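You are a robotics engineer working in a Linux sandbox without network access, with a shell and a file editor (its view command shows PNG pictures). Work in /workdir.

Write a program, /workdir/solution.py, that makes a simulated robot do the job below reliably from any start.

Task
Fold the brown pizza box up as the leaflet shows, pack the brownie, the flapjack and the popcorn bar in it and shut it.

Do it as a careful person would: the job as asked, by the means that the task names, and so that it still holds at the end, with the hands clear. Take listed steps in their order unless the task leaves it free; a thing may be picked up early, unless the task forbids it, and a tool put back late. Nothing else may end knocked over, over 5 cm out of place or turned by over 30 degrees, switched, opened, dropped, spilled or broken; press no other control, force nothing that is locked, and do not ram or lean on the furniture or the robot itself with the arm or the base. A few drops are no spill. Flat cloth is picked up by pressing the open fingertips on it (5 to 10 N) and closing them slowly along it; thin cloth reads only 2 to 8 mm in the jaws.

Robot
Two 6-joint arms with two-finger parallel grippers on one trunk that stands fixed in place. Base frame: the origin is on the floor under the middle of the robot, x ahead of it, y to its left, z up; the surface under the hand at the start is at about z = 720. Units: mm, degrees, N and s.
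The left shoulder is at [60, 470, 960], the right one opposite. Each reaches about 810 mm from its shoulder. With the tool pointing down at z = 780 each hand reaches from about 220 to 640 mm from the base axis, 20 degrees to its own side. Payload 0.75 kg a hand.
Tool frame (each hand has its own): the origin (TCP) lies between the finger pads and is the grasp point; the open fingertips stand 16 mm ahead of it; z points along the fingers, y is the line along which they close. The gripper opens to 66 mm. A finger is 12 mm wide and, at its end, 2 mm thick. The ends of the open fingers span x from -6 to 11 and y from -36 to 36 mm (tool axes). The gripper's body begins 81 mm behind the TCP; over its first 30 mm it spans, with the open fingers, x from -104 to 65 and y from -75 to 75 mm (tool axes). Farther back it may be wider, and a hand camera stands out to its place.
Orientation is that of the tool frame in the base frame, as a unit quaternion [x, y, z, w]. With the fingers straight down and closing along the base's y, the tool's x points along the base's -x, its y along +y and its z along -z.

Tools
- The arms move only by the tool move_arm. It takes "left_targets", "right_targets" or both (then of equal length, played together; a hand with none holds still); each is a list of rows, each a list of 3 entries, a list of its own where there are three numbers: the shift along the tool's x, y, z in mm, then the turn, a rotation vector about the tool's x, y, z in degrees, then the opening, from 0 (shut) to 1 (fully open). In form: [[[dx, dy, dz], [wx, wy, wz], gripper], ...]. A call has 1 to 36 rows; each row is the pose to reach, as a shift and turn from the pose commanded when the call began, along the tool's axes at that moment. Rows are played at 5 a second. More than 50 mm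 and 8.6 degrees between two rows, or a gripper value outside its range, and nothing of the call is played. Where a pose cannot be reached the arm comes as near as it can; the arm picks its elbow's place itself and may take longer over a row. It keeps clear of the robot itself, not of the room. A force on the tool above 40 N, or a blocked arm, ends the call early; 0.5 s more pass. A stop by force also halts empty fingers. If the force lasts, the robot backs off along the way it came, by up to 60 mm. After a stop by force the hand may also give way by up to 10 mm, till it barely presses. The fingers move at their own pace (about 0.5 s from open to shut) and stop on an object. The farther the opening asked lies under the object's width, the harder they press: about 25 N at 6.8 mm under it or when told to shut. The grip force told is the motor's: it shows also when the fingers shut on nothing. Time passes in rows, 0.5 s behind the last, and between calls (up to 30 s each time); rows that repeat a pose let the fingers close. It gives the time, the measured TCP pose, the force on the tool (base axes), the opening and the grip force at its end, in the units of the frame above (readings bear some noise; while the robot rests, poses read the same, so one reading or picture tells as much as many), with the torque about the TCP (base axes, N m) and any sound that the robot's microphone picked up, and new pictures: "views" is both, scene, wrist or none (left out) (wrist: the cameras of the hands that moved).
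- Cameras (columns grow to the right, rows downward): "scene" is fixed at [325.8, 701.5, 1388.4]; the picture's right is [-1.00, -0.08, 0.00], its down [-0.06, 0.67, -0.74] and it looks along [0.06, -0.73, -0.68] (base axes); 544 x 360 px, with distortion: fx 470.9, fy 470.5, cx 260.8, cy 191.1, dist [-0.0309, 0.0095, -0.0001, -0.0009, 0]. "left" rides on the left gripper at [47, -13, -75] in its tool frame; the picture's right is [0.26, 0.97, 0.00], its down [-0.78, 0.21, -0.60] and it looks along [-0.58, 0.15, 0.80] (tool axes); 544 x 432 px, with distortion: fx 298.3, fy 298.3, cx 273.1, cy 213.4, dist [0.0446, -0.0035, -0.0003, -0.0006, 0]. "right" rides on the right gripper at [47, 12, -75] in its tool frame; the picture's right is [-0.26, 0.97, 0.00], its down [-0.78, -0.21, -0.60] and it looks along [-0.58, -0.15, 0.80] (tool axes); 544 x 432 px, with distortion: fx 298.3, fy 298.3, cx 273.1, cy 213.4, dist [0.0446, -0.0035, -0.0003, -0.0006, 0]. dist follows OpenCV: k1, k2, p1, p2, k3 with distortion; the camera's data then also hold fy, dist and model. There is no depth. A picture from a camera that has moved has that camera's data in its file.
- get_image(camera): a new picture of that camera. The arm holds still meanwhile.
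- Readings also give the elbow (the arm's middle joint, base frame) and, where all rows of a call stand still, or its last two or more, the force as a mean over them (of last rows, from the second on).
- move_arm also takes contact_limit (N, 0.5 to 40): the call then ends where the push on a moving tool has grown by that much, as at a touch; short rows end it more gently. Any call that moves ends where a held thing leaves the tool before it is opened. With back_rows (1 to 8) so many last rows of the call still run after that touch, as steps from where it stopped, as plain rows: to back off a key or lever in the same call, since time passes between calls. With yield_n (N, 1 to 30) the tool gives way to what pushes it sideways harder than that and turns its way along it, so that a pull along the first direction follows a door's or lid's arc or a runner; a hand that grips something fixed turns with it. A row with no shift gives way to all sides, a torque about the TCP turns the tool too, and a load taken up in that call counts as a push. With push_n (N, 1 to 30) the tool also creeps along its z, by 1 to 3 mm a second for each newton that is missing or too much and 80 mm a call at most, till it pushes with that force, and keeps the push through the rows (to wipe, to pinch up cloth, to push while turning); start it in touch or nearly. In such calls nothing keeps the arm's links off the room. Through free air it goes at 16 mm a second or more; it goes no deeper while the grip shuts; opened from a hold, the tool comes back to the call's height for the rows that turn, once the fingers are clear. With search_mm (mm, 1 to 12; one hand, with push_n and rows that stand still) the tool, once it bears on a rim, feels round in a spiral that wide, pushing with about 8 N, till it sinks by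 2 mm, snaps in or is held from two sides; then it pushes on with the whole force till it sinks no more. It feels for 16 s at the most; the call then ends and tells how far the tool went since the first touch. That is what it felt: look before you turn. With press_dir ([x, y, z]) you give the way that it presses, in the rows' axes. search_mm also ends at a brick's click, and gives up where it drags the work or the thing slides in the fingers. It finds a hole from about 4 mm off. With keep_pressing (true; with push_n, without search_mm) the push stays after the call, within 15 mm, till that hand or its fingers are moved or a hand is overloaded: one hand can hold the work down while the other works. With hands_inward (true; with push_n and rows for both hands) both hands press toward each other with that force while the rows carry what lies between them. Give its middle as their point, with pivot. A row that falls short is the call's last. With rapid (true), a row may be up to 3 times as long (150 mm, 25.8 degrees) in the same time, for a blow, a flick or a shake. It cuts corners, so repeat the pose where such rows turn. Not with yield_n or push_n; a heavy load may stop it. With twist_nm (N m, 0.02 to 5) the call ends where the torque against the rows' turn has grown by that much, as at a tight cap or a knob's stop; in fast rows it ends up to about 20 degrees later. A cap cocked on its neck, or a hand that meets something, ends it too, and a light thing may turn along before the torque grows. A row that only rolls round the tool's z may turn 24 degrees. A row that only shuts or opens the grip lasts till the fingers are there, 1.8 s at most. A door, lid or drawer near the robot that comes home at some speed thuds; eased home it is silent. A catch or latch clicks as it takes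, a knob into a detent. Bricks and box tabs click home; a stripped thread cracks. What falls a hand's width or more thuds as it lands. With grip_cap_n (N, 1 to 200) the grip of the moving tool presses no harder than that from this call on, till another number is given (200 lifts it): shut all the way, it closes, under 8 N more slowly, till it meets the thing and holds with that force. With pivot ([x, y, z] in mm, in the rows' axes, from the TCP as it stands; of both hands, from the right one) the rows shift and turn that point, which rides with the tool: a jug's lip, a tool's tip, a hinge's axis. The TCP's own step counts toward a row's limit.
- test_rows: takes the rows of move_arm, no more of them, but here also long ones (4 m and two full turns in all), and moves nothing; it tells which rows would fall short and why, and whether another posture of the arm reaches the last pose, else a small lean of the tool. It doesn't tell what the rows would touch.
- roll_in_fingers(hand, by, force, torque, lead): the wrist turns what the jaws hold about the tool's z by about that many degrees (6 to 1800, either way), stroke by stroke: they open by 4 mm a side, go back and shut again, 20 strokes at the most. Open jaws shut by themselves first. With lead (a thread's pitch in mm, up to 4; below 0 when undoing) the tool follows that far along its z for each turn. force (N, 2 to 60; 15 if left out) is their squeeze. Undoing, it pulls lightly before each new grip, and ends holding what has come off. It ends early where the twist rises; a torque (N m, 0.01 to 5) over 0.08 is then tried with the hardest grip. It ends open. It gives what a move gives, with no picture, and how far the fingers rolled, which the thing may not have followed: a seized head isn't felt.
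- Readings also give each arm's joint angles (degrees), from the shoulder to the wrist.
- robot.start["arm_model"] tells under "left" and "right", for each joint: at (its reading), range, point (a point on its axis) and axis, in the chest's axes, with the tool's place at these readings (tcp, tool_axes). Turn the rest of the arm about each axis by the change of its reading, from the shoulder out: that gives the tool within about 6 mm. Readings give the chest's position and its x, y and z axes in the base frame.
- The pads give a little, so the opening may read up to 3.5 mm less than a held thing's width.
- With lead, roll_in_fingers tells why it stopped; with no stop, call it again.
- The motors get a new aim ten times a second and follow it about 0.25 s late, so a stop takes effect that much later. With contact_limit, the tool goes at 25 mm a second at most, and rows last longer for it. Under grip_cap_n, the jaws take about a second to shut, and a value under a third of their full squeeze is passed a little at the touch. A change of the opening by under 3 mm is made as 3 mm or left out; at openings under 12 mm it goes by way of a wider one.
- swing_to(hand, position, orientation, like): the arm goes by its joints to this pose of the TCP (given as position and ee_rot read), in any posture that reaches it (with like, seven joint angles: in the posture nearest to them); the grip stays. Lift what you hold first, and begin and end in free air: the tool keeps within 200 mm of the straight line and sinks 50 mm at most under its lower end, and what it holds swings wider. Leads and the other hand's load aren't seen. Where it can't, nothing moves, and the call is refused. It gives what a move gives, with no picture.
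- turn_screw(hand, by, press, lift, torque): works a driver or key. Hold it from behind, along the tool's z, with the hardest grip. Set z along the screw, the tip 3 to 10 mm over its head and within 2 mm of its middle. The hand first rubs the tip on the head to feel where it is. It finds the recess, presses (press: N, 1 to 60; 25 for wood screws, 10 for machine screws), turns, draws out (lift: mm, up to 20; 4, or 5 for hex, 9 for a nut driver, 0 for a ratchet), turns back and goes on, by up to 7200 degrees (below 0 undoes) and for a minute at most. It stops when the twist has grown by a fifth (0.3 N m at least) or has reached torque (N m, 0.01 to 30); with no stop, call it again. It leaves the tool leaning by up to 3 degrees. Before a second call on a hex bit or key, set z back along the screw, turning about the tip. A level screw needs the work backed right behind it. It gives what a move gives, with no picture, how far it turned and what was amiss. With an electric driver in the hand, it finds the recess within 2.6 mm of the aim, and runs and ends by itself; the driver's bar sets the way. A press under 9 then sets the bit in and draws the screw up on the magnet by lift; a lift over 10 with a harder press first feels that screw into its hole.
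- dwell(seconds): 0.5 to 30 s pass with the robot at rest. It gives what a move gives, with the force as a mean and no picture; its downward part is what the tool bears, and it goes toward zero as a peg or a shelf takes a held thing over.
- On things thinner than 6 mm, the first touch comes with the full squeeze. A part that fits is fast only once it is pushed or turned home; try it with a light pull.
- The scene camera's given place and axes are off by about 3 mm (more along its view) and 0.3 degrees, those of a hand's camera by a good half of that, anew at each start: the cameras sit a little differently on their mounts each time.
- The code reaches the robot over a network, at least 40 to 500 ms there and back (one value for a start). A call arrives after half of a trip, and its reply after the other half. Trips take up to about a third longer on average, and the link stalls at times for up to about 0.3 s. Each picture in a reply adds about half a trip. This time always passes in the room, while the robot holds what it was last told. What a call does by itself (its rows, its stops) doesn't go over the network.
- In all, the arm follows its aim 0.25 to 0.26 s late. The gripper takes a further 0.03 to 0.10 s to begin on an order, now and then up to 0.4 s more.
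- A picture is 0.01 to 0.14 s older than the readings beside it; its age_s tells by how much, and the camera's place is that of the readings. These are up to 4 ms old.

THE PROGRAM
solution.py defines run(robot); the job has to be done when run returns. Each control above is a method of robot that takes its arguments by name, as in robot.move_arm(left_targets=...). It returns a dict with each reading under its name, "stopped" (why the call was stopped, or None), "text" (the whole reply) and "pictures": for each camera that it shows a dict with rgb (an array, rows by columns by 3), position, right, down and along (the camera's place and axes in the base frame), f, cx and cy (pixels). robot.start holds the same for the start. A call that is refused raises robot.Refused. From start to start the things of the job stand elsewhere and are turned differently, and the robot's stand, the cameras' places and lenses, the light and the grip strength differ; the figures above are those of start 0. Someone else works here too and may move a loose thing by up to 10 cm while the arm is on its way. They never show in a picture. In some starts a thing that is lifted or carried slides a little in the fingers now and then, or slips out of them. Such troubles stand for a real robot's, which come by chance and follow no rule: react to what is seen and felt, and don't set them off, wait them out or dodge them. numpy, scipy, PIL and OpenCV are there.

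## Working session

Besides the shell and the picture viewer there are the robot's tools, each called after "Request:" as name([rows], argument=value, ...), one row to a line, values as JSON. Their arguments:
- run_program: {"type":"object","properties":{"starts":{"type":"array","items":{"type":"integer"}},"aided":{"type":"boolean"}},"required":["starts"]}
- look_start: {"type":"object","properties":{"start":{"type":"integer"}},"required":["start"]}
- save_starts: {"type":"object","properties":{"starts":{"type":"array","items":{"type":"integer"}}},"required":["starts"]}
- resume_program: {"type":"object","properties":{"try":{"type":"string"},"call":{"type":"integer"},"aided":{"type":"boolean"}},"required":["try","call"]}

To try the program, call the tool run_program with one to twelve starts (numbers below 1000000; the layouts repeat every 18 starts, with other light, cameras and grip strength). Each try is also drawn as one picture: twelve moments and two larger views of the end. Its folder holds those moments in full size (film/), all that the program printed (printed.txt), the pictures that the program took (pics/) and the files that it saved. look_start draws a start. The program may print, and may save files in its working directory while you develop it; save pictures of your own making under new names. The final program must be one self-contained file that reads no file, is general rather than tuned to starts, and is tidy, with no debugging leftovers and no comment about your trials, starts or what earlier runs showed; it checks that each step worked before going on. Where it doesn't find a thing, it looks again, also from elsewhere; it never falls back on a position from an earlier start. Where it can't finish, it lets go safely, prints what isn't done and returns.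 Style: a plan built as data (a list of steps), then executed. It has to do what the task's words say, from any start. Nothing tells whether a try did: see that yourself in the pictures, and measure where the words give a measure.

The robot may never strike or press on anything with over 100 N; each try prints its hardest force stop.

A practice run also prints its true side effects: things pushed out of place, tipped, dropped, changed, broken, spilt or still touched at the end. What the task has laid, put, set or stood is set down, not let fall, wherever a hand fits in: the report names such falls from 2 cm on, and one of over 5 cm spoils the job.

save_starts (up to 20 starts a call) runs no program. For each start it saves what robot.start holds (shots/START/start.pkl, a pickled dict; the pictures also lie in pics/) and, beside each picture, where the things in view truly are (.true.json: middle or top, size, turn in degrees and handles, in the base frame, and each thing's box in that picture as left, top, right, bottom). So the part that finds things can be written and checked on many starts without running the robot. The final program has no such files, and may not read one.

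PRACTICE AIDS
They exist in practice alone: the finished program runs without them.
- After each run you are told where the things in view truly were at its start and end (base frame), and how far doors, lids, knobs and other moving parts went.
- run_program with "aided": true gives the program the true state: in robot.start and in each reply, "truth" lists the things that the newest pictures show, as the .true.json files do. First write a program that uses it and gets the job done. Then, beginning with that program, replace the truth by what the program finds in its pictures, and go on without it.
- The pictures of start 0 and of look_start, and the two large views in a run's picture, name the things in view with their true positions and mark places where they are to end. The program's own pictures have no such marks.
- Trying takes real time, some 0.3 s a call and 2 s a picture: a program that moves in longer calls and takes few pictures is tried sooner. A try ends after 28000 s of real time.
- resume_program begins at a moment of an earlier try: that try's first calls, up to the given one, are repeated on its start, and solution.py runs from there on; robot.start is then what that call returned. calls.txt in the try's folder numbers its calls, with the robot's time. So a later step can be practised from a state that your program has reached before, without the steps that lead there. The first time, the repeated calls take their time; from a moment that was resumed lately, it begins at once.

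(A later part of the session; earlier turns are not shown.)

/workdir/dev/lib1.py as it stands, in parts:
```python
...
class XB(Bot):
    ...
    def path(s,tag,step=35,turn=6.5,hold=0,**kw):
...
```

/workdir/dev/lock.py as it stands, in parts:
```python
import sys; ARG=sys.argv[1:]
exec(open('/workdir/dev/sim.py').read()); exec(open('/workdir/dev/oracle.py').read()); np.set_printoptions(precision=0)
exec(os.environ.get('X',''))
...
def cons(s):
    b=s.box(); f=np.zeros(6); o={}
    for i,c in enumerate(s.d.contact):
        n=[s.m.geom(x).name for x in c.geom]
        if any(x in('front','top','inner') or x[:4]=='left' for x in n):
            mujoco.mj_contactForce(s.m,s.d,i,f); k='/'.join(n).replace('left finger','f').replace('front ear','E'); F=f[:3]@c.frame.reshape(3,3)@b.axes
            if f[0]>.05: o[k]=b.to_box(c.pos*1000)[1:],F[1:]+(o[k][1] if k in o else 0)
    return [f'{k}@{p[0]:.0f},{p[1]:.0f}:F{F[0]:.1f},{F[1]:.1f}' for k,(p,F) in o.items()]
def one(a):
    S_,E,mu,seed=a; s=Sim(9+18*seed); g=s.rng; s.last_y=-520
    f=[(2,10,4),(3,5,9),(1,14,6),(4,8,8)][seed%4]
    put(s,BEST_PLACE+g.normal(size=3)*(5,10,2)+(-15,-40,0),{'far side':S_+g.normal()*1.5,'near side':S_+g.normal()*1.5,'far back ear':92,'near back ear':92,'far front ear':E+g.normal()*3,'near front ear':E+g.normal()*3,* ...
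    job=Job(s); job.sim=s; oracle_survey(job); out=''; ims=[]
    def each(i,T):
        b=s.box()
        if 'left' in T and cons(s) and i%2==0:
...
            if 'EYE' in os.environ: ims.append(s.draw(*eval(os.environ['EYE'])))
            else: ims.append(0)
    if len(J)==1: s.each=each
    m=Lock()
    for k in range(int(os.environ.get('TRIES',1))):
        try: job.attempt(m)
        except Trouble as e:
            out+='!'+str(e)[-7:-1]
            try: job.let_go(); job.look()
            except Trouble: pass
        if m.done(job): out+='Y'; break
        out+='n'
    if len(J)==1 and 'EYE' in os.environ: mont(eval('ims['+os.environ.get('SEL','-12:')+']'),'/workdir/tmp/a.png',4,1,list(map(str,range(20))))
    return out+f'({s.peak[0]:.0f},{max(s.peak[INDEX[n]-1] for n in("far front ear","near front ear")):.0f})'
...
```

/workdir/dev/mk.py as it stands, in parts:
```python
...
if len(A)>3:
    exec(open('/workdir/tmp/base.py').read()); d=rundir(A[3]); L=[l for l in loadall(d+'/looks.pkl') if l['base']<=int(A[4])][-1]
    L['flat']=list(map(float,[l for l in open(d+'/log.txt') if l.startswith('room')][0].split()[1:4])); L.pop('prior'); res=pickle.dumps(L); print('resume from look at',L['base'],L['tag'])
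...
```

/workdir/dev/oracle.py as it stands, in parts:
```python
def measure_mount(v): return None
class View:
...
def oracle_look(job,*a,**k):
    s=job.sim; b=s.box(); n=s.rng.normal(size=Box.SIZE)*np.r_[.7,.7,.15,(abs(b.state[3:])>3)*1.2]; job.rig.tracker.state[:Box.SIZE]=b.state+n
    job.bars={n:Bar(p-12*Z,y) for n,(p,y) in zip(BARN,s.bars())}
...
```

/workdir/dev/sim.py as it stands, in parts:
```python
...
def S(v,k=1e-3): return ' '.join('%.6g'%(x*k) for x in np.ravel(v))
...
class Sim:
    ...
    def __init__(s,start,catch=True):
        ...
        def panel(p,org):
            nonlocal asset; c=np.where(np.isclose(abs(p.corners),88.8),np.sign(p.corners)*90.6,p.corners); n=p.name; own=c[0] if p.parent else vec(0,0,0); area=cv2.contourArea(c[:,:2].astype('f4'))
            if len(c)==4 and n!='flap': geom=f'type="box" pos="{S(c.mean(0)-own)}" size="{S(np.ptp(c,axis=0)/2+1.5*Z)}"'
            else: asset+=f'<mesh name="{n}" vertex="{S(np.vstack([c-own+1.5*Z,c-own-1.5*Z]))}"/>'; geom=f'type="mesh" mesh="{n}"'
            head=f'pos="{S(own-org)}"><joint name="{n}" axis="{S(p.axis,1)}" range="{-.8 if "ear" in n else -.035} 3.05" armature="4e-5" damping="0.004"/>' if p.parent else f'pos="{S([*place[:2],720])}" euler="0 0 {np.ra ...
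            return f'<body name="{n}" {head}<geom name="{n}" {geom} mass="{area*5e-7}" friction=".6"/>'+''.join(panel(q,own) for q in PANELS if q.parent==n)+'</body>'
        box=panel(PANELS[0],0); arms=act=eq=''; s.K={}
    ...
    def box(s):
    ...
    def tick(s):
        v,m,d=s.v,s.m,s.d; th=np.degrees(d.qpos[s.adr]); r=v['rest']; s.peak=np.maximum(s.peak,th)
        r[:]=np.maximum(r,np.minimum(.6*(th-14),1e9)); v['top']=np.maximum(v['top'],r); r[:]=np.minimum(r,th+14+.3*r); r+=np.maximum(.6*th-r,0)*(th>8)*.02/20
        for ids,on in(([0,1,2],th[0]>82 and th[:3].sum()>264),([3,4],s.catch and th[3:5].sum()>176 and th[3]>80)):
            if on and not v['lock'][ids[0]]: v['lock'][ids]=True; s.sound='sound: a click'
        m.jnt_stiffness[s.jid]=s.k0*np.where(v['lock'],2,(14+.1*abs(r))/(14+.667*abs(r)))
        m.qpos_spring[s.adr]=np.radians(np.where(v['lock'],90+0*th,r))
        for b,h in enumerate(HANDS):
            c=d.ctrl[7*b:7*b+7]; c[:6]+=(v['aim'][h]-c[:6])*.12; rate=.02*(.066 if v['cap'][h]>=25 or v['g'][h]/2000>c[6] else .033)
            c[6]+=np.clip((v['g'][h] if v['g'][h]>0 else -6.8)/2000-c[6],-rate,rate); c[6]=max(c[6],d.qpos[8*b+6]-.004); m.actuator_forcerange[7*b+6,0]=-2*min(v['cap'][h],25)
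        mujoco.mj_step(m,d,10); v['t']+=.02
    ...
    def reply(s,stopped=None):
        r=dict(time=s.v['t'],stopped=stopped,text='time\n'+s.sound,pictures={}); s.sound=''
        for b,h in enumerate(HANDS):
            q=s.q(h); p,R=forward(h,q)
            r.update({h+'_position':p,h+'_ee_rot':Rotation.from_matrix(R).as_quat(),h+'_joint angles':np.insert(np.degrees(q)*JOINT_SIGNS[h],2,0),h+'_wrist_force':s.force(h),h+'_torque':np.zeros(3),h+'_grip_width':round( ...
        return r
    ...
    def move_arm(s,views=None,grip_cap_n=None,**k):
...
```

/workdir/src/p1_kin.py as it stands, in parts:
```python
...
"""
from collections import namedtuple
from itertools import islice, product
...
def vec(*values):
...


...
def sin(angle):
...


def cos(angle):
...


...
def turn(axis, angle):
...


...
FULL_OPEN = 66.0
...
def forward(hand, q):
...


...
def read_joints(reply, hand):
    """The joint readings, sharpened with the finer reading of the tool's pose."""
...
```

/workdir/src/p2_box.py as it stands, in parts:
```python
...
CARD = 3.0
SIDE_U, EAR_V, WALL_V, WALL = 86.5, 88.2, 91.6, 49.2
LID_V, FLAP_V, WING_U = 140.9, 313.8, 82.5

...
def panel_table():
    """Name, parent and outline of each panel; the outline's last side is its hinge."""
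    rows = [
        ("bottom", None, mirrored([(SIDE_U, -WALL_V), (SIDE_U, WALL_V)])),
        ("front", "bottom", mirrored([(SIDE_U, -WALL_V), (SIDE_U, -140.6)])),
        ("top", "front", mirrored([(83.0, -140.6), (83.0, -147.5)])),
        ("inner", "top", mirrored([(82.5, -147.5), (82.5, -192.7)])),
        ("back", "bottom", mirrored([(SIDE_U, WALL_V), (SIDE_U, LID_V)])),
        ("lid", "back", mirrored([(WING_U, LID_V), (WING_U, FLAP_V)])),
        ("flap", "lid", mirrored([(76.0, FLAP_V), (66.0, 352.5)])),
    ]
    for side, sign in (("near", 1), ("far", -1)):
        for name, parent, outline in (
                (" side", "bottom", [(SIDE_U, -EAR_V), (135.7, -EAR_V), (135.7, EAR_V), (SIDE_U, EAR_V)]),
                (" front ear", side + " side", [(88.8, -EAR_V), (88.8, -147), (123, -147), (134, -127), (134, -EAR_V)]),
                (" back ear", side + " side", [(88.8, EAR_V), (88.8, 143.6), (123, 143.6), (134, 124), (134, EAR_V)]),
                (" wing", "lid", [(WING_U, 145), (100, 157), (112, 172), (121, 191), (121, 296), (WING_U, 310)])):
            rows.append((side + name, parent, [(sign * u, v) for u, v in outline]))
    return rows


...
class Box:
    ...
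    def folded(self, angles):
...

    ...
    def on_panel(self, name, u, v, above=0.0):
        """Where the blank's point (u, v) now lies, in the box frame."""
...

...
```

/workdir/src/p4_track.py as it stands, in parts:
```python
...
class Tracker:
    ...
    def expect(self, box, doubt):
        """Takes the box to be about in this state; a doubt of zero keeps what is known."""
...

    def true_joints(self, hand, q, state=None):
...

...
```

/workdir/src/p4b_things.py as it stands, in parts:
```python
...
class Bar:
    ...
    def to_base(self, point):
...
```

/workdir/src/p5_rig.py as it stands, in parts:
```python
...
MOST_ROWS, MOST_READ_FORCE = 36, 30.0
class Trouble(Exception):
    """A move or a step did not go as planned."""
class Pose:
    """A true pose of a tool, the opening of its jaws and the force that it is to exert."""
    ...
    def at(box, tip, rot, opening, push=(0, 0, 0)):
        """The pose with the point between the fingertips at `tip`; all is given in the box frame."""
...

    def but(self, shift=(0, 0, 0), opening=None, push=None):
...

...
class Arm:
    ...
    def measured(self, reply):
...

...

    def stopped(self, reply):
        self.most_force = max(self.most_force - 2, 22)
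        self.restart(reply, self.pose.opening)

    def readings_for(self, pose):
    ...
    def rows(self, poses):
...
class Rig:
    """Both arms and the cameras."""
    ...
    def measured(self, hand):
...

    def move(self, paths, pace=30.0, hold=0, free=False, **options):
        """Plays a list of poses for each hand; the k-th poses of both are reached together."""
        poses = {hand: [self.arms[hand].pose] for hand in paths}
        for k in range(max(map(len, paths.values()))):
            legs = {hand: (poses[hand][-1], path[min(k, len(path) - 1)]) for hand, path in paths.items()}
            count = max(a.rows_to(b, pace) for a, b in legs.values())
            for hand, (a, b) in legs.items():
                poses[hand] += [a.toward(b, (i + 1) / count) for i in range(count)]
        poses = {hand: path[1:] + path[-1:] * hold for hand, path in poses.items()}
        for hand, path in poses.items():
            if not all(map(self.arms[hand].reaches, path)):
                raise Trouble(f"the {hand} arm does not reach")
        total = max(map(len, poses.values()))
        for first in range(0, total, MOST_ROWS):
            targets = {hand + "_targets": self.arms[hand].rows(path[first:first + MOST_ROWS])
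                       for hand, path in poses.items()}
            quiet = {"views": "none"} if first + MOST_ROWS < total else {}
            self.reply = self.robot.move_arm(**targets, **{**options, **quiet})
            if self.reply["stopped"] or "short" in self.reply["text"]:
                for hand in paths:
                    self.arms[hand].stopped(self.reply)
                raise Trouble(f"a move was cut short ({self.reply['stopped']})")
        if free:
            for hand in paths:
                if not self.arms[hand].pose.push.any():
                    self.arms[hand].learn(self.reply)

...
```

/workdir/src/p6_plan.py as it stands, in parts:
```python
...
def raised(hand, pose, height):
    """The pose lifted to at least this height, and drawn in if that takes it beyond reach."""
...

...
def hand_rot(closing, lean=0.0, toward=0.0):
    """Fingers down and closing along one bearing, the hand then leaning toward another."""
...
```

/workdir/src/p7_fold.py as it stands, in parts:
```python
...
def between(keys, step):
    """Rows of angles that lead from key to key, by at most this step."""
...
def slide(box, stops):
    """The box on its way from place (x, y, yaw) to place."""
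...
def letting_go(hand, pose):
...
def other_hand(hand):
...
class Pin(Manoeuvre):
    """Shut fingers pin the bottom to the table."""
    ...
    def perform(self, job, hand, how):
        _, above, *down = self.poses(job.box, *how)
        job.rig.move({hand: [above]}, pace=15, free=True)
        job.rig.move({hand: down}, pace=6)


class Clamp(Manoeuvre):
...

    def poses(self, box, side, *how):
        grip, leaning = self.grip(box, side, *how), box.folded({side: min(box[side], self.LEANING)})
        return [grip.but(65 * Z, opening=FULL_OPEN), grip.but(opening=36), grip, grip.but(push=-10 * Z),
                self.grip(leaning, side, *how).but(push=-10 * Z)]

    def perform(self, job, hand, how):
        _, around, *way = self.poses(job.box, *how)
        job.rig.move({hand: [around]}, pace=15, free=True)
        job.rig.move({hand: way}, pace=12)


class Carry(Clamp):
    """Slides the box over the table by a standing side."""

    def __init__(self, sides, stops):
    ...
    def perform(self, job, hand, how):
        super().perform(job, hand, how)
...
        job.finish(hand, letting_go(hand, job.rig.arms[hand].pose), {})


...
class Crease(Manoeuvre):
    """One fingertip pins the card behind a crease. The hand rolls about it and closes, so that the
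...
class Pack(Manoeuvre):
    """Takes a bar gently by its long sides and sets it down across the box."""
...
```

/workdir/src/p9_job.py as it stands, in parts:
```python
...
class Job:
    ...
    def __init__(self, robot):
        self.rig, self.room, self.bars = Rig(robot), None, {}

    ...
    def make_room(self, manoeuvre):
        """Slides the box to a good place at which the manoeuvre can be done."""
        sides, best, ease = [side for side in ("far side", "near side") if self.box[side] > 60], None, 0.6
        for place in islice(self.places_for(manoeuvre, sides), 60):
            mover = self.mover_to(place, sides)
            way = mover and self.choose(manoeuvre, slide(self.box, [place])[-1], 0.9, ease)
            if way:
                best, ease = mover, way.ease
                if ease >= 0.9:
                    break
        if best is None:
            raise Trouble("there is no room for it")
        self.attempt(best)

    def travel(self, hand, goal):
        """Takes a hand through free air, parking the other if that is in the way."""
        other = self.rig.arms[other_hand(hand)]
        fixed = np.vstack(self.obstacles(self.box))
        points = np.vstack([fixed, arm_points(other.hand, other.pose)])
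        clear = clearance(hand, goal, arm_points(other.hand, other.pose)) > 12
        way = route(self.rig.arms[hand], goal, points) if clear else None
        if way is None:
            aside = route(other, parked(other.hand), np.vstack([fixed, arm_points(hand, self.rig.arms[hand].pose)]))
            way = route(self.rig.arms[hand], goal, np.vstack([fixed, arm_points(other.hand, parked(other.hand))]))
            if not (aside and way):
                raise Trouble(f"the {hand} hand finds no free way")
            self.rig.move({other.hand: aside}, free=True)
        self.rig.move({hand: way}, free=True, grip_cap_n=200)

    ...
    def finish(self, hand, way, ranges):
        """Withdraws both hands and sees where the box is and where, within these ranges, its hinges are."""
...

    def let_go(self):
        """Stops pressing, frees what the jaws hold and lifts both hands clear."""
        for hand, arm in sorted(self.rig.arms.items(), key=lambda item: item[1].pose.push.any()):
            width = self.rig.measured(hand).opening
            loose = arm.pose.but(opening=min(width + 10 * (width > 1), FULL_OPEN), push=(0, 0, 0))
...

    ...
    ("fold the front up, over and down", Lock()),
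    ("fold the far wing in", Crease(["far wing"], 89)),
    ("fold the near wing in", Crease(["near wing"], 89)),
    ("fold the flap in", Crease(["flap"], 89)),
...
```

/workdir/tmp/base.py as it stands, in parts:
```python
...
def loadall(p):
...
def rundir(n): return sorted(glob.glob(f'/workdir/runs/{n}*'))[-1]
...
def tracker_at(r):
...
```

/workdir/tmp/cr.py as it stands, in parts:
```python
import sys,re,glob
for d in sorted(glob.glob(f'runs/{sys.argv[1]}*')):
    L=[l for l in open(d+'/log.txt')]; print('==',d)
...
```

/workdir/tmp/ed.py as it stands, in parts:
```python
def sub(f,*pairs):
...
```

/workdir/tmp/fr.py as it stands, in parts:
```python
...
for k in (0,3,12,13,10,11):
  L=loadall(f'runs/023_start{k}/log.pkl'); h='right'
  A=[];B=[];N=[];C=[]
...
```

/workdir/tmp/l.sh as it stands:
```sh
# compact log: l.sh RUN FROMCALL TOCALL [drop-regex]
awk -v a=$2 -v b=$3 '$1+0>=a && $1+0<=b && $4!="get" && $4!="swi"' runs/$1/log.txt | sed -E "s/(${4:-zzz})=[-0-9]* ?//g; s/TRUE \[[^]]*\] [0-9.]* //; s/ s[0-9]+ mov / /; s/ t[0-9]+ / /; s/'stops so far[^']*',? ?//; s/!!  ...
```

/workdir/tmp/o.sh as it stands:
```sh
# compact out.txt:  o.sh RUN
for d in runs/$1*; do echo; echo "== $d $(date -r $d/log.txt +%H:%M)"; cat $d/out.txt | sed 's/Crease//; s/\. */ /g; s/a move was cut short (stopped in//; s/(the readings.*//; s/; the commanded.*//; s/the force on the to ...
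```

```bash
cd /workdir
cat > tmp/cr2.py <<'EOF'
exec(open('/workdir/tmp/base.py').read()); import re
np.set_printoptions(precision=1)
H={'s0':['far side'],'s2':['near side'],'s8':['top','inner'],'s10':['far wing'],'s11':['near wing'],'s12':['flap']}
for d in sorted(glob.glob(f'runs/{sys.argv[1]}*')):
    L=loadall(d+'/log.pkl'); print(d)
    for l in open(d+'/out.txt'):
        m=re.match(r'(\d+)-(\d+) Crease \[.*\] (.*)k(\d)',l)
        if not m: continue
        R=[r for r in L[int(m[1])+1:int(m[2])+1] if r['want'] and any(w[4][2]<-8 for w in r['want'].values())]
        if len(R)<3 or R[0]['tag'] not in sys.argv[2].split(','): continue
        h=[*R[0]['want']][0]; c=Crease(H[R[0]['tag']],0); tr=tracker_at(R[0]); b=tr.box; out=b.axes@c.out; o=f"{R[0]['tag']} {R[0]['n']} {h[0]} k{m[4]}"
        for r in R[:3]:
            p,rot=forward(h,tr.true_joints(h,read_joints(r,h))); s=np.sign(rot[:,1]@out); g=r[h+'_grip_width']; F=vec(*r[h+'_wrist_force'])
            tips=[p+rot@vec(3.5,k*s*g/2,16.7) for k in(-1,1)]; z=[min((p+rot@vec(x,k*s*g/2,zz))[2]-720 for x,zz in((-1.6,16.3),(8,16.9))) for k in(-1,1)]; u=[(t-b.to_base(c.middle))@out for t in tips]
            o+=f" | u{u[0]:.0f} z{z[0]:.1f},{z[1]:.1f} F{F@out:.0f},{F[2]:.0f}"+(f" g{g:.1f}" if g<65 else '')+(f" T{vec(*r[h+'_torque'])@np.cross(out,Z):.2f}" if r is not R[2] else '')
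        print(o,'+-'[int(s<0)],re.sub(r'[FN]S=8\d','',m[3]))
EOF
python3 tmp/cr2.py 025_start[039] s0,s2,s10
```

```text
runs/025_start0
s0 21 r k0 | u-13 z2.1,-0.3 F-8,19 T0.53 | u-18 z2.3,0.8 F14,12 g57.9 T-0.47 | u-7 z5.4,5.4 F0,3 g0.0 -  
s0 30 r k1 | u-12 z2.0,0.3 F8,18 T-0.84 | u-17 z2.1,1.2 F14,11 g60.0 T-0.48 | u-11 z4.2,14.6 F1,8 g18.9 - FS=6 
s0 39 r k2 | u-12 z3.5,0.5 F-7,19 g64.8 T0.44 | u-15 z3.0,1.5 F14,11 g53.1 T-0.39 | u-15 z4.6,28.2 F1,10 g45.6 + FS=17 
s2 65 r k0 | u-12 z2.8,0.3 F1,18 T-0.72 | u-14 z2.8,2.6 F11,16 g60.6 T-0.55 | u-4 z7.6,7.9 F8,4 g0.6 +  
s2 74 r k1 | u-13 z2.8,1.1 F4,17 T-0.58 | u-14 z2.8,3.2 F10,16 g61.5 T-0.56 | u-5 z8.9,11.9 F7,3 g5.7 -  
s2 91 r k2 | u-13 z2.8,-0.3 F-1,14 T0.28 | u-15 z2.5,1.6 F10,17 g60.6 T-0.51 | u-16 z4.0,11.3 F7,4 g13.5 +  
s2 100 r k3 | u-13 z2.7,0.5 F2,12 T-0.41 | u-17 z2.7,2.5 F9,14 g61.2 T-0.45 | u-16 z3.9,7.8 F6,4 g7.2 -  
s2 109 r k0 | u-11 z2.5,0.2 F0,18 T-0.48 | u-15 z2.6,2.3 F11,17 g59.1 T-0.52 | u-11 z5.1,5.1 F8,4 g0.0 -  
s2 126 r k1 | u-13 z2.5,0.5 F-0,16 T-0.64 | u-13 z2.6,3.0 F9,18 g61.8 T-0.66 | u-8 z3.7,9.9 F8,6 g11.4 +  
s2 135 r k2 | u-13 z2.5,-0.4 F4,18 T-0.13 | u-14 z2.5,2.0 F11,18 g62.1 T-0.65 | u-12 z3.7,14.0 F7,5 g19.2 -  
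runs/025_start3
s0 21 r k0 | u-12 z2.5,0.3 F-3,20 T-0.56 | u-16 z2.9,2.6 F8,10 g58.4 T-0.42 | u-11 z4.0,4.0 F2,8 g0.0 -  
s0 30 r k1 | u-12 z3.1,1.4 F-1,19 T-0.59 | u-14 z3.3,3.2 F10,10 g59.1 T-0.41 | u-14 z4.7,9.6 F-5,14 g9.0 -  
s0 39 r k2 | u-10 z3.5,1.1 F2,16 T-0.53 | u-17 z3.6,3.0 F9,10 g56.6 T-0.44 | u-16 z4.9,23.9 F3,18 g34.1 - FS=10 
s2 74 r k0 | u-12 z3.7,1.2 F-1,18 T-0.62 | u-12 z3.7,3.5 F7,15 g61.0 T-0.58 | u-13 z4.6,4.6 F3,8 g0.0 +  
s2 90 r k1 | u-11 z3.1,1.3 F1,19 T-0.58 | u-11 z3.1,3.5 F8,20 g60.3 T-0.69 | u-12 z4.6,13.4 F5,5 g16.4 +  
s2 99 r k2 | u-13 z3.3,0.6 F-0,20 T0.61 | u-12 z3.1,2.8 F10,21 g61.4 T-0.77 | u-12 z5.0,5.0 F0,2 g0.0 + NS=2 
s2 115 r k3 | u-12 z2.8,0.5 F1,15 T-0.44 | u-14 z2.9,3.0 F8,14 g60.7 T-0.37 | u-22 z3.9,34.8 F12,19 g56.4 + NS=19 
s10 353 r k0 | u-21 z1.2,-0.9 F3,17 T-0.75 | u-28 z1.4,-0.3 F11,7 g57.9 T-0.38 | u-20 z3.3,10.2 F3,4 g14.1 -  
s10 362 r k1 | u-24 z1.2,-1.1 F-2,17 T-0.69 | u-29 z1.6,0.3 F11,8 g63.2 T-0.52 | u-19 z4.0,9.2 F2,2 g10.4 -  
s10 371 r k2 | u-21 z1.2,-1.7 F-5,17 T-0.07 | u-28 z1.5,-0.9 F12,8 g58.1 T-0.43 | u-22 z3.0,14.5 F2,6 g21.4 - FW=11 
runs/025_start9
s0 21 r k0 | u-13 z2.0,-0.7 F-4,21 T0.44 | u-19 z1.8,0.7 F10,11 g59.9 T-0.56 | u-12 z4.9,4.9 F2,2 g0.0 -  
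s0 30 r k1 | u-12 z2.3,0.4 F-1,18 T-0.61 | u-19 z2.2,1.4 F10,13 g59.1 T-0.61 | u-11 z3.7,3.7 F1,3 g0.0 -  
s0 39 r k2 | u-12 z3.0,0.2 F-3,20 T0.64 | u-17 z2.7,1.4 F12,11 g56.8 T-0.53 | u-13 z3.9,10.6 F3,4 g12.1 -  
s0 48 r k3 | u-9 z2.8,1.0 F-0,19 T-0.69 | u-18 z2.7,1.8 F11,12 g56.9 T-0.53 | u-14 z4.3,10.4 F-1,3 g11.2 -  
s0 57 r k0 | u-9 z3.1,1.1 F-1,14 g64.9 T-0.44 | u-17 z2.9,1.7 F11,9 g56.2 T-0.44 | u-16 z4.2,17.5 F2,8 g24.1 - FS=5 
s0 73 r k1 | u-11 z2.3,0.3 F-1,19 T-0.69 | u-16 z2.5,2.0 F11,12 g59.4 T-0.60 | u-15 z3.6,31.6 F4,14 g53.7 - FS=18 
s2 99 r k0 | u-11 z1.3,-1.0 F1,18 T-0.56 | u-11 z1.5,1.7 F9,18 g59.1 T-0.53 | u-11 z2.9,2.9 F6,4 g0.0 +  
s2 108 r k1 | u-12 z0.9,-0.9 F-2,14 T-0.40 | u-12 z1.3,1.7 F5,12 g60.7 T-0.39 | u-5 z2.4,2.4 F6,5 g0.0 +  
s2 124 r k2 | u-12 z1.3,-1.5 F1,16 T-0.46 | u-13 z1.5,0.8 F9,16 g61.0 T-0.47 | u-13 z3.3,11.7 F4,5 g15.5 + NS=4 
s2 133 r k3 | u-13 z1.2,-1.1 F-2,13 T-0.40 | u-14 z1.4,1.6 F9,16 g61.1 T-0.48 | u-22 z2.9,33.5 F11,17 g56.6 + NS=18 
s10 349 r k0 | u-19 z2.4,0.7 F-0,17 T-0.50 | u-29 z2.6,1.1 F12,10 g57.5 T-0.50 | u-19 z4.9,7.5 F1,2 g5.3 -  
s10 358 r k1 | u-20 z2.5,0.8 F4,17 T-0.73 | u-30 z2.6,0.4 F12,10 g58.8 T-0.51 | u-16 z6.0,6.0 F-0,3 g0.0 -  
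s10 367 r k2 | u-20 z2.9,0.1 F-5,19 g64.7 T0.49 | u-26 z2.7,0.3 F12,11 g56.3 T-0.45 | u-16 z5.3,5.3 F1,2 g0.0 -  
s10 376 r k3 | u-20 z2.8,1.0 F4,17 T-0.82 | u-30 z2.8,0.8 F12,11 g57.9 T-0.49 | u-16 z5.3,5.3 F-0,2 g0.0 -  
s10 392 r k0 | u-22 z2.4,-0.1 F-1,17 g64.7 T0.14 | u-30 z2.4,0.6 F10,10 g58.8 T-0.49 | u-18 z5.8,5.8 F-1,2 g0.0 -  
s10 401 r k1 | u-21 z2.5,0.6 F2,18 T-0.83 | u-30 z2.6,1.2 F10,9 g60.6 T-0.51 | u-15 z6.9,6.9 F-0,2 g0.0 -  
s10 410 r k2 | u-21 z3.1,0.1 F-2,19 g64.7 T0.38 | u-27 z3.0,0.5 F12,10 g54.0 T0.06 | u-18 z4.1,4.1 F1,3 g0.0 -  
s10 419 r k3 | u-22 z2.6,1.0 F6,18 T-0.75 | u-33 z2.7,0.5 F11,10 g59.7 T-0.50 | u-20 z4.9,7.7 F1,3 g5.7 -  
s10 428 r k0 | u-20 z2.8,0.7 F1,16 T-0.52 | u-29 z3.0,1.1 F12,10 g57.1 T-0.54 | u-16 z6.5,6.5 F1,2 g0.0 -  
```

```bash
cd /workdir; grep -E "^26[4-7] " runs/025_start10/log.txt | cut -c1-30;  bash tmp/l.sh 025_start3 484 496 'FBE|NBE|FW|NW|FFE|NFE|FS|NS|top|inner|front'; bash tmp/l.sh 025_start9 509 519 'FBE|NBE|FW|NW|FFE|NFE|FS|NS|top|inner|front';  grep -A2 -E "^(484|494) " runs/025_start3/log.txt | cut -c1-60; python3 tmp/v.py 025_start3 'right_48[4-9],right_49[01]' 3 0.75
```

```text
264 t666 s9 mov l2: e[-1.5  1.
265 t668 s9 mov l6: e[-1.5  0.
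266 t670 s9 mov l6: e[-1.5 -0.
267 t672 s9 mov l4: e[-1.  -1.
486 l6: e[0.9 0.9 -0 ] F[8 -6 3] g0.0/25.6 
487 z[1.9 1.9] l7: e[0.9 0 0.2] F[6 -5 15] g0.0/25.8 
488 r4: e[1 -0.6 0.7] F[8 1 4] g65.7/0.2 
489 r12: e[-1.4 4.4 -0.8] F[1 7 -5] g66.0/1.0 flap=100 lid=10 
490 r12: e[-1.8 5.3 -0.1] F[2 5 -3] g66.0/0.5 flap=107 lid=36 
491 r7: e[-1.9 3.9 0.5] F[2 5 -2] g66.0/0.6 flap=107 lid=44 
492 r15: e[0.2 1.2 -0.2] F[1 -0 -6] g65.7/0.0 
493 l12: e[0.4 -1.8 -3.2] F[-4 4 -5] g66.0/0.0 
509 l6: e[-1 0.5 4.7] F[9 -8 3] g0.0/16.4 
510 z[3.1 3.1] l7: e[-1.6 0.6 1.4] F[-0 -0 16] g0.0/16.3 
511 r4: e[-2.5 -1.3 1.2] F[6 2 4] g66.0/0.1 
512 r12: e[-0.7 5.2 -2.1] F[1 6 -6] g66.0/0.0 flap=97 lid=12 
513 r12: e[3.3 -6 -1.8] F[-0 1 -4] g66.0/0.0 flap=95 
514 r7: e[2.7 -5.8 -1.6] F[-0 1 -5] g66.0/0.0 flap=95 
515 r15: e[1.6 0.6 -1.2] F[0 0 -5] g66.0/0.0 
516 l12: e[-0.3 -2.6 -4 ] F[0 -0 -5] g66.0/0.0 
484 t0 s13 get  TRUE [418.0, -30.0, 722.0] 181.0 t0 flap=95 
485 t0 s13 get  TRUE [418.0, -30.0, 722.0] 181.0 t0 flap=95 
      EST [416.2 -33.1 180.7] front=51 top=57 inner=34 flap=
--
494 t0 s13 get  TRUE [417.0, -30.0, 722.0] 181.0 t0 flap=78 
495 t0 s13 get  TRUE [417.0, -30.0, 722.0] 181.0 t0 flap=78 
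496 t0 s13 get  TRUE [417.0, -30.0, 722.0] 181.0 t0 flap=78 
```

View /workdir/tmp/a.png

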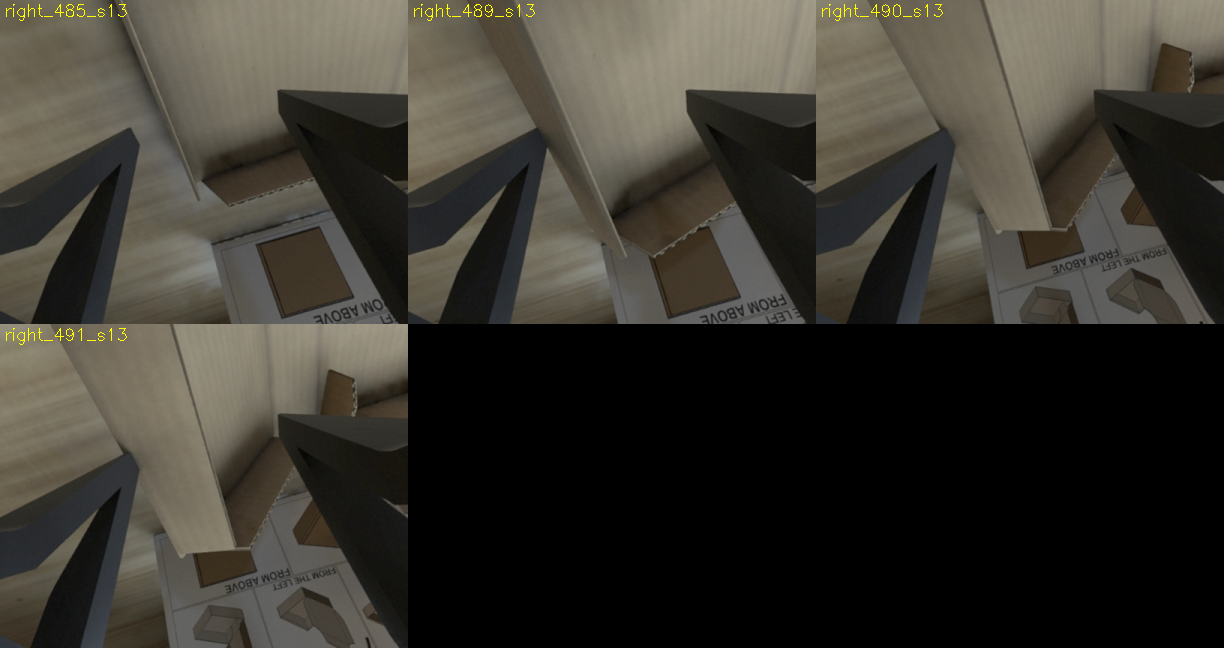

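```bash
cd /workdir && sed -n 20,50p dev/lock.py; grep -h "left the tool" runs/025_start3/log.txt | head -1 | sed 's/.*!!//' | cut -c1-400; python3 - <<'EOF'
exec(open('/workdir/tmp/base.py').read())
for r in loadall(rundir('025_start3')+'/log.pkl'):
    if r.get('stopped'): print(repr(r['stopped']))
EOF
bash tmp/l.sh 025_start3 257 268 'FBE|NBE|FW|NW'
```

```text
    put(s,BEST_PLACE+g.normal(size=3)*(5,10,2)+(-15,-40,0),{'far side':S_+g.normal()*1.5,'near side':S_+g.normal()*1.5,'far back ear':92,'near back ear':92,'far front ear':E+g.normal()*3,'near front ear':E+g.normal()*3,**dict(zip(Lock.HINGES,f))},mu)
    job=Job(s); job.sim=s; oracle_survey(job); out=''; ims=[]
    def each(i,T):
        b=s.box()
        if 'left' in T and cons(s) and i%2==0:
            print(len(ims),i,*[f'{b[n]:.0f}' for n in('front','top','inner')],'|',*[f'{b[n]:.0f}' for n in('far side','far front ear','near side','near front ear')],f'g{s.d.qpos[6]*2000:.0f}',b.state[:3],*cons(s))
            if 'EYE' in os.environ: ims.append(s.draw(*eval(os.environ['EYE'])))
            else: ims.append(0)
    if len(J)==1: s.each=each
    m=Lock()
    for k in range(int(os.environ.get('TRIES',1))):
        try: job.attempt(m)
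        except Trouble as e:
            out+='!'+str(e)[-7:-1]
            try: job.let_go(); job.look()
            except Trouble: pass
        if m.done(job): out+='Y'; break
        out+='n'
    if len(J)==1 and 'EYE' in os.environ: mont(eval('ims['+os.environ.get('SEL','-12:')+']'),'/workdir/tmp/a.png',4,1,list(map(str,range(20))))
    return out+f'({s.peak[0]:.0f},{max(s.peak[INDEX[n]-1] for n in("far front ear","near front ear")):.0f})'
J=list(product(*eval(ARG[0]))); import multiprocessing as mp; one.__module__='__main__'; n=len(eval(ARG[0])[-1])
R=mp.Pool(2).map(one,J,1) if len(J)>1 else [one(J[0])]
for i in range(0,len(J),n): print(J[i][:3],*R[i:i+n])
 ['stopped in row 6 (left hand): the held thing left the tool; the commanded pose is now the measured one']
'stopped in row 6 (left hand): the held thing left the tool; the commanded pose is now the measured one'
'stopped in row 6 (left hand): the held thing left the tool; the commanded pose is now the measured one'
'stopped in row 6 (left hand): the held thing left the tool; the commanded pose is now the measured one'
'stopped in row 19 (right hand): the force on the tool passed its limit at 40 N (the readings are from after the stop); the commanded pose is now the measured one'
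257 l6: e[-1.7 -1.7 -0.8] F[1 -6 -5] g0.0/25.8 inner=12 top=39 front=10 FS=88 FFE=84 NS=85 NFE=84 
258 l6: e[-1.5 -1.1 -1.5] F[-4 4 -2] g13.1/0.1 inner=13 top=56 front=26 FFE=84 NFE=84 FS=88 NS=85 
259 l6: e[-1.5 -1.8 -1.4] F[0 -0 5] g59.5/0.1 top=78 inner=10 front=45 FFE=84 NFE=84 FS=87 NS=85 
260 l6: e[-1.7 -3.2 -3.9] F[2 -7 4] g47.2/0.5 inner=8 top=73 front=62 FFE=86 NFE=85 FS=86 NS=85 
261 l6: e[-2 -2 -3.7] F[4 -10 4] g52.6/0.5 top=65 inner=6 front=85 FFE=89 NFE=90 FS=86 NS=85 
262 l6: e[-2.3 -0.1 -0.6] F[3 -7 5] g53.0/1.4 top=83 inner=10 front=89 FFE=93 NFE=95 FS=88 NS=88 
263 l6: e[-1.9 0.2 -0.7] F[4 -9 6] g47.1/0.3 top=98 inner=15 front=90 FFE=92 NFE=92 FS=90 NS=90 
264 l6: e[-1.4 1.4 0.6] F[1 -1 1] g37.0/1.6 inner=32 top=98 front=90 FFE=91 NFE=91 FS=90 NS=90 !! ['stopped in row 6 (left hand): the held thing left the tool; the comman
265 l6: e[-0.3 2.9 7.6] F[-1 2 -4] g47.0/0.0 inner=16 top=71 front=74 FFE=88 NFE=88 FS=88 NS=88 
266 l6: e[0.4 1.5 6.5] F[0 1 -4] g66.0/0.0 inner=13 FS=88 top=55 NS=87 front=51 FFE=86 NFE=85 
268 r6: e[-4.4 -4.6 8.8] F[-1 -1 -4] g0.0/24.2 inner=13 FS=88 NS=87 top=55 front=51 FFE=86 NFE=85 
```

```bash
cd /workdir; ls -lt src dev | head -12; grep -n "class \|KNACKS =" src/p7_fold.py; grep -c "tab" dev/sim.py
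```

```text
dev:
total 108
-rw-r--r-- 1 agent agent 11710 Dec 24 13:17 sim.py
-rw-r--r-- 1 agent agent   914 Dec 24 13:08 mk.py
-rw-r--r-- 1 agent agent  5163 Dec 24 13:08 aided.py
-rw-r--r-- 1 agent agent  1928 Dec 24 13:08 oracle.py
-rw-r--r-- 1 agent agent  1247 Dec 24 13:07 room.py
-rw-r--r-- 1 agent agent  1854 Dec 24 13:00 pinch.py
-rw-r--r-- 1 agent agent  2694 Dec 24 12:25 lock.py
-rw-r--r-- 1 agent agent  3716 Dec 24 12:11 hook.py
-rw-r--r-- 1 agent agent  3279 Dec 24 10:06 loc.py
-rw-r--r-- 1 agent agent  1761 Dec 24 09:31 e8.py
39:class Manoeuvre:
52:class Pin(Manoeuvre):
73:class Clamp(Manoeuvre):
99:class Carry(Clamp):
115:class Look(Manoeuvre):
131:class Drag(Manoeuvre):
156:class Crease(Manoeuvre):
160:    KNACKS = (Knack(2.0, 7, 6), Knack(1.5, 6, 7.5), Knack(2.4, 7, 7.5), Knack(1.6, 8, 6))
254:class Sweep(Manoeuvre):
274:class Side(Sweep):
306:class Ear(Sweep):
333:class Lock(Manoeuvre):
378:class Lid(Manoeuvre):
417:class Pack(Manoeuvre):
1
```

```bash
cd /workdir && cat > /tmp/e.py <<'EOF'
exec(open('tmp/ed.py').read())
sub('dev/sim.py',
("            head=f'pos=","""            bx=lambda nm,u0,u1,v0,v1:f'<geom name="{nm}" type="box" pos="{S(vec((u0+u1)/2,(v0+v1)/2,1.5)-own)}" size="{S([(u1-u0)/2,(v1-v0)/2,1.5])}" mass="1e-4" friction=".6"/>'; more=''
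            if n=='inner': more=bx('tab1',33,63,-197.3,-190)+bx('tab2',-63,-33,-197.3,-190)
            if n=='bottom': geom='type="box" pos="0 .0045 .0015" size=".0865 .0871 .0015"'; more=bx('b0',-86.5,86.5,-91.6,-86.8)+bx('b1',-86.5,-66,-88,-80)+bx('b2',-30,30,-88,-80)+bx('b3',66,86.5,-88,-80)
            head=f'pos="""),
("""friction=".6"/>'+''.join(panel""","""friction=".6"/>'+more+''.join(panel"""),
("*(th>8)*.02/20","*.02/7"),
("([0,1,2],th[0]>82 and th[:3].sum()>264),([3,4],s.catch and th[3:5].sum()>176 and th[3]>80))","([3,4],s.catch and th[3:5].sum()>176 and th[3]>80),)"),
('armature="4e-5" damping="0.004"','armature="4e-5" damping="0.004" frictionloss="{2e-5*np.linalg.norm(c[0]-c[-1])}" solimpfriction=".999 .9999 .001"'))
sub('dev/oracle.py',("np.r_[.7,.7,.15,","np.r_[NOISE,NOISE,.15,"),("def measure_mount","NOISE=float(os.environ.get('NOISE',.7))\ndef measure_mount"))
sub('dev/lock.py',("('front','top','inner') or x[:4]","('front','top','inner','tab1') or x[:4]"),
("return out+f'({s.peak[0]:.0f},","return out+f'({s.peak[1]:.0f}>{s.box()[\"top\"]:.0f},"),("f=[(2,10,4),(3,5,9),(1,14,6),(4,8,8)]","f=[(0,16,0),(0,12,0),(0,14,2),(2,10,4)]"))
sub('src/p1_kin.py',("from collections","import re\nfrom collections"))
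sub('src/p5_rig.py',
('''    def stopped(self, reply):
        self.most_force = max(self.most_force - 2, 22)
''','''    def stopped(self, reply):
        if "force" in str(reply["stopped"]):
            self.most_force = max(self.most_force - 2, 22)
'''),
("free=False, **options):","free=False, carrying=False, **options):"),
(("        total = max(map(len, poses.values()))","        if free:"),'''        while any(poses.values()):
            targets = {hand + "_targets": self.arms[hand].rows(path[:MOST_ROWS]) for hand, path in poses.items()}
            self.reply = self.robot.move_arm(**targets, **options)
            stop = self.reply["stopped"] or ""
            if stop or "short" in self.reply["text"]:
                for hand in paths:
                    self.arms[hand].stopped(self.reply)
                if carrying or "left the tool" not in stop:
                    raise Trouble(f"a move was cut short ({stop})")
            row = re.search(r"row (\\d+)", stop)
            poses = {hand: path[int(row[1]) if row else MOST_ROWS:] for hand, path in poses.items()}
'''))
sub('src/p7_fold.py',
('''        job.rig.move({hand: down}, pace=6)
''','''        job.rig.move({hand: down}, pace=6)
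        job.release = {hand: [down[0], raised(hand, down[0], 105).but(opening=FULL_OPEN)]}
'''),
(("    def poses(self, box, side, *how):","class Carry"),'''    def poses(self, box, side, *how):
        grip, leaning, upright = (self.grip(box.folded({side: angle}), side, *how)
                                  for angle in (box[side], min(box[side], self.LEANING), 93))
        return [grip.but(65 * Z, opening=FULL_OPEN), grip.but(opening=36), grip, grip.but(push=-10 * Z),
                leaning.but(push=-10 * Z), Pose(upright.pos, grip.rot, 0, -10 * Z)]

    def perform(self, job, hand, how):
        _, around, *way, upright = self.poses(job.box, *how)
        job.rig.move({hand: [around]}, pace=15, free=True)
        job.rig.move({hand: way}, pace=12)
        job.release = {hand: [upright] * 2 + letting_go(hand, upright)}


'''),
('''        super().perform(job, hand, how)
        job.rig.tracker.expect(slide(job.box, self.stops)[-1], [0])
        job.finish(hand, letting_go(hand, job.rig.arms[hand].pose), {})
''','''        _, around, *way = self.poses(job.box, *how)
        job.rig.move({hand: [around]}, pace=15, free=True)
        job.rig.move({hand: way}, pace=12, carrying=True)
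        job.rig.tracker.expect(slide(job.box, self.stops)[-1], [0])
        job.finish(hand, letting_go(hand, way[-1]), {})
'''),
(("class Lock(","class Pack("),'''class Lock(Manoeuvre):
    """One finger lifts the front and pushes the inner wall over and down, the other backs the front
    wall. They then take the double wall low down and close with a lift, so that the tabs pass over
    the floor and drop into their slots."""
    HINGES = ("front", "top", "inner")
    ARC = [(12, 26, 12), (50, 60, 25), (75, 48, 20), (89, 45, 20), (89, 88, 25), (89, 96, 48)]
    TUCK = [(89, 96, 58, -7), (90, 80, 84, -3), (90, 68, 104, 1), (90, 68, 112, 2), (90, 90, 90, -4)]

    def holder(self, hand):
        return Pin(hand, [(u, 45) for u in (0, 35, -35)])

    def done(self, job):
        return sum(job.box[name] for name in self.HINGES) > 250

    def choices(self, box):
        for first_lean, pitch, u, flip in product((26, 10), (0, 12, -12), (0, 20, -20), (90, -90)):
            yield "left", (u, hand_rot(flip, pitch), first_lean)

    def pose(self, box, u, rot, angles, depth, lean):
        """The inner finger lies this deep on the inner wall, the outer one near the front wall."""
        stage, slope = box.folded(dict(zip(self.HINGES, angles))), sum(angles)
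        face = max(slope, 80)
        tip = stage.on_panel("inner", u, INNER_EDGE, -CARD / 2) - depth * vec(0, -cos(face), sin(face))
        across, inward = vec(0, cos(lean), sin(lean)), vec(0, sin(angles[0]), cos(angles[0]))
        backing = (tip - stage.on_panel("front", u, -WALL_V, -CARD / 2)) @ inward / (across @ inward)
        opening = min(backing + np.interp(angles[0], (50, 70), (20, 2)), np.interp(slope, (80, 135), (0, 60)))
        push = np.interp(slope, (50, 150, 210, 250), (3, 3, 5, 0)) * vec(0, sin(np.clip(slope, 80, 150)), cos(slope))
        return Pose.at(box, tip - (opening / 2 + 2 * (slope < 140)) * across, turn(X, lean) @ rot, opening, push)

    def poses(self, box, u, rot, first_lean):
        start = [box[name] for name in self.HINGES]
        depth = np.clip(box.on_panel("inner", u, INNER_EDGE)[2] - 4, 4, 16)
        poses = [self.pose(box, u, rot, angles, depth,
                           np.interp(angles.sum(), (80, 140, 175, 235), (first_lean, 42, 36, 0)))
                 for angles in between(np.maximum([start, *self.ARC], start), 7)]
        poses += [self.pose(box, u, rot, angles, 6, lean) for *angles, lean in self.TUCK]
        before = poses[0].but(-12 * box.axes[:, 1], push=(0, 0, 0))
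        return [before.but(60 * Z, opening=FULL_OPEN), before] + poses

    def perform(self, job, hand, how):
        rig = job.rig
        above, before, *way = self.poses(job.box, *how)
        low, *tuck, seat = way[-len(self.TUCK):]
        rig.move({hand: [above.but(opening=before.opening)] * 3 + [before]}, pace=15, free=True, grip_cap_n=200)
        rig.move({hand: way[:-len(self.TUCK)]}, pace=6)
        for _ in range(3):
            rig.move({hand: [low.but(push=-5 * Z)]}, pace=5, hold=2, grip_cap_n=200)
            lack = np.clip((rig.measured(hand).pos - low.pos)[2], -3, 9)
            rig.move({hand: [low.but(push=-(5 + lack) * Z)]}, hold=12)
            rig.move({hand: [pose.but(opening=max(pose.opening - 9, 0)) for pose in tuck]}, pace=2, hold=4)
            if rig.measured(hand).opening < 13:
                break
        rig.move({hand: [seat.but(0, 0, -14 * Z)] * 8 + [seat.but(opening=0)]}, grip_cap_n=6)
        loose = seat.but(opening=30)
        job.finish(hand, [seat.but(opening=14)] * 2 + [loose] * 2
                   + [raised(hand, loose, 100), raised(hand, loose.but(opening=FULL_OPEN), 130)],
                   {name: (10, 95) for name in self.HINGES})


class Prise(Manoeuvre):
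    """The fingers take the standing flap and bend the lid up, so that a finger can get under it."""

    def holder(self, hand):
        return Pin(hand, [(u, v) for v, u in product((-20, -35), (0, 35))])

    def done(self, job):
        return job.box["back"] + job.box["lid"] >= 7

    def choices(self, box):
        for tilt, pitch, u, flip in product((0, 8), (0, 15, -15), (0, 25), (90, -90)):
            yield "right", (u, turn(X, -tilt) @ hand_rot(flip, pitch))

    def poses(self, box, u, rot):
        way = [Pose.at(box, box.folded({"lid": angle}).on_panel("flap", u, FLAP_V + 22), turn(X, angle) @ rot, 0)
               for angle in (box["lid"], box["lid"], 9, 18, 27, 36, 36, 36, 36, 25, 14)]
        return [way[0].but(65 * Z, opening=FULL_OPEN), way[0].but(opening=36)] + way

    def perform(self, job, hand, how):
        _, around, *way = self.poses(job.box, *how)
        job.rig.move({hand: [around]}, pace=15, free=True)
        job.rig.move({hand: way}, pace=9, carrying=True)
        loose = way[-1].but(opening=40)
        job.finish(hand, [loose] * 2 + [loose.but(-60 * loose.rot[:, 2], FULL_OPEN)], {"back": (0, 20), "lid": (0, 25)})


class Lid(Manoeuvre):
    """The outer finger of the open hand takes the lid's far edge along the arc of its two creases."""

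    def __init__(self, wanted, arc):
        self.wanted, self.arc = wanted, arc

    def holder(self, hand):
        return Prise().holder(hand) if self.wanted < 90 else None

    def done(self, job):
        return job.box["back"] + job.box["lid"] >= self.wanted

    def choices(self, box):
        for tilt, pitch, u, flip in product((10, 20), (0, 15), (0, 25), (90, -90)):
            yield "right", (u, turn(X, -tilt) @ hand_rot(flip, pitch))

    def poses(self, box, u, rot):
        start = vec(box["back"], box["lid"])
        depth = min(box.on_panel("lid", u, FLAP_V)[2] - 5, 22)
        finger, poses = FULL_OPEN / 2 * rot[:, 1] * np.sign(rot[1, 1]), []
        for back, lid in between([start, *np.maximum(self.arc, np.minimum(start + 14, (80, 88)))], 4):
            slope = back + lid
            overlap = np.interp(slope, (45, 70), (3, 0))
            edge = box.folded({"back": back, "lid": lid}).on_panel("lid", u, FLAP_V + CARD / 2 - overlap, -CARD / 2)
            tip = edge - depth * turn(X, max(slope, 75))[:, 1]
            push = turn(X, slope) @ (0, -overlap, np.interp(slope, (172, 180), (1, 9)))
            poses.append(Pose.at(box, tip - finger, rot, FULL_OPEN, push))
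        before = poses[0].but(14 * box.axes @ turn(X, max(start.sum() - 90, 0))[:, 1], push=(0, 0, 0))
        return [before.but(55 * Z), before] + poses

    def perform(self, job, hand, how):
        _, before, *way = self.poses(job.box, *how)
        job.rig.move({hand: [before]}, pace=15, free=True)
        job.rig.move({hand: way}, pace=9, hold=5)
        back = [pose.but(push=(0, 0, 0)) for pose in way[:-min(len(way), 13):-2]]
        job.finish(hand, back + [back[-1].but(50 * Z)], {"back": (0, 92), "lid": (0, 95)})


'''))
sub('src/p2_box.py',("LID_V, FLAP_V, WING_U = 140.9, 313.8, 82.5","LID_V, FLAP_V, WING_U, INNER_EDGE = 140.9, 313.8, 82.5, -192.7"),("(82.5, -192.7)","(82.5, INNER_EDGE)"))
sub('src/p9_job.py',("self.rig, self.room, self.bars = Rig(robot), None, {}","self.rig, self.room, self.bars, self.release = Rig(robot), None, {}, {}"),
(("        other = self.rig.arms[other_hand(hand)]\n        cameras = [hand]","    def let_go"),'''        release, self.release = self.release, {}
        if release:
            self.rig.move(release, pace=20, free=True)
        self.look([hand, *release], ranges, slid=20)

'''),('''lifts both hands clear."""
''','''lifts both hands clear."""
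        self.release = {}
'''))
EOF
python3 /tmp/e.py && export OMP_NUM_THREADS=1 && time NOISE=2 python3 dev/lock.py '[[84,88],[84],[.6],range(8)]'
```

```text
(84, 84, 0.6) n(79>46,98) n(84>49,96) n(80>46,98) n(83>48,98) n(88>52,91) n(87>51,92) n(86>50,95) Y(90>83,96)
(88, 84, 0.6) n(90>50,95) n(89>52,94) Y(88>72,93) n(89>50,94) Y(88>81,91) Y(88>80,91) Y(87>72,93) Y(91>83,91)
real	1m34.841s
user	3m6.408s
sys	0m0.186s
```

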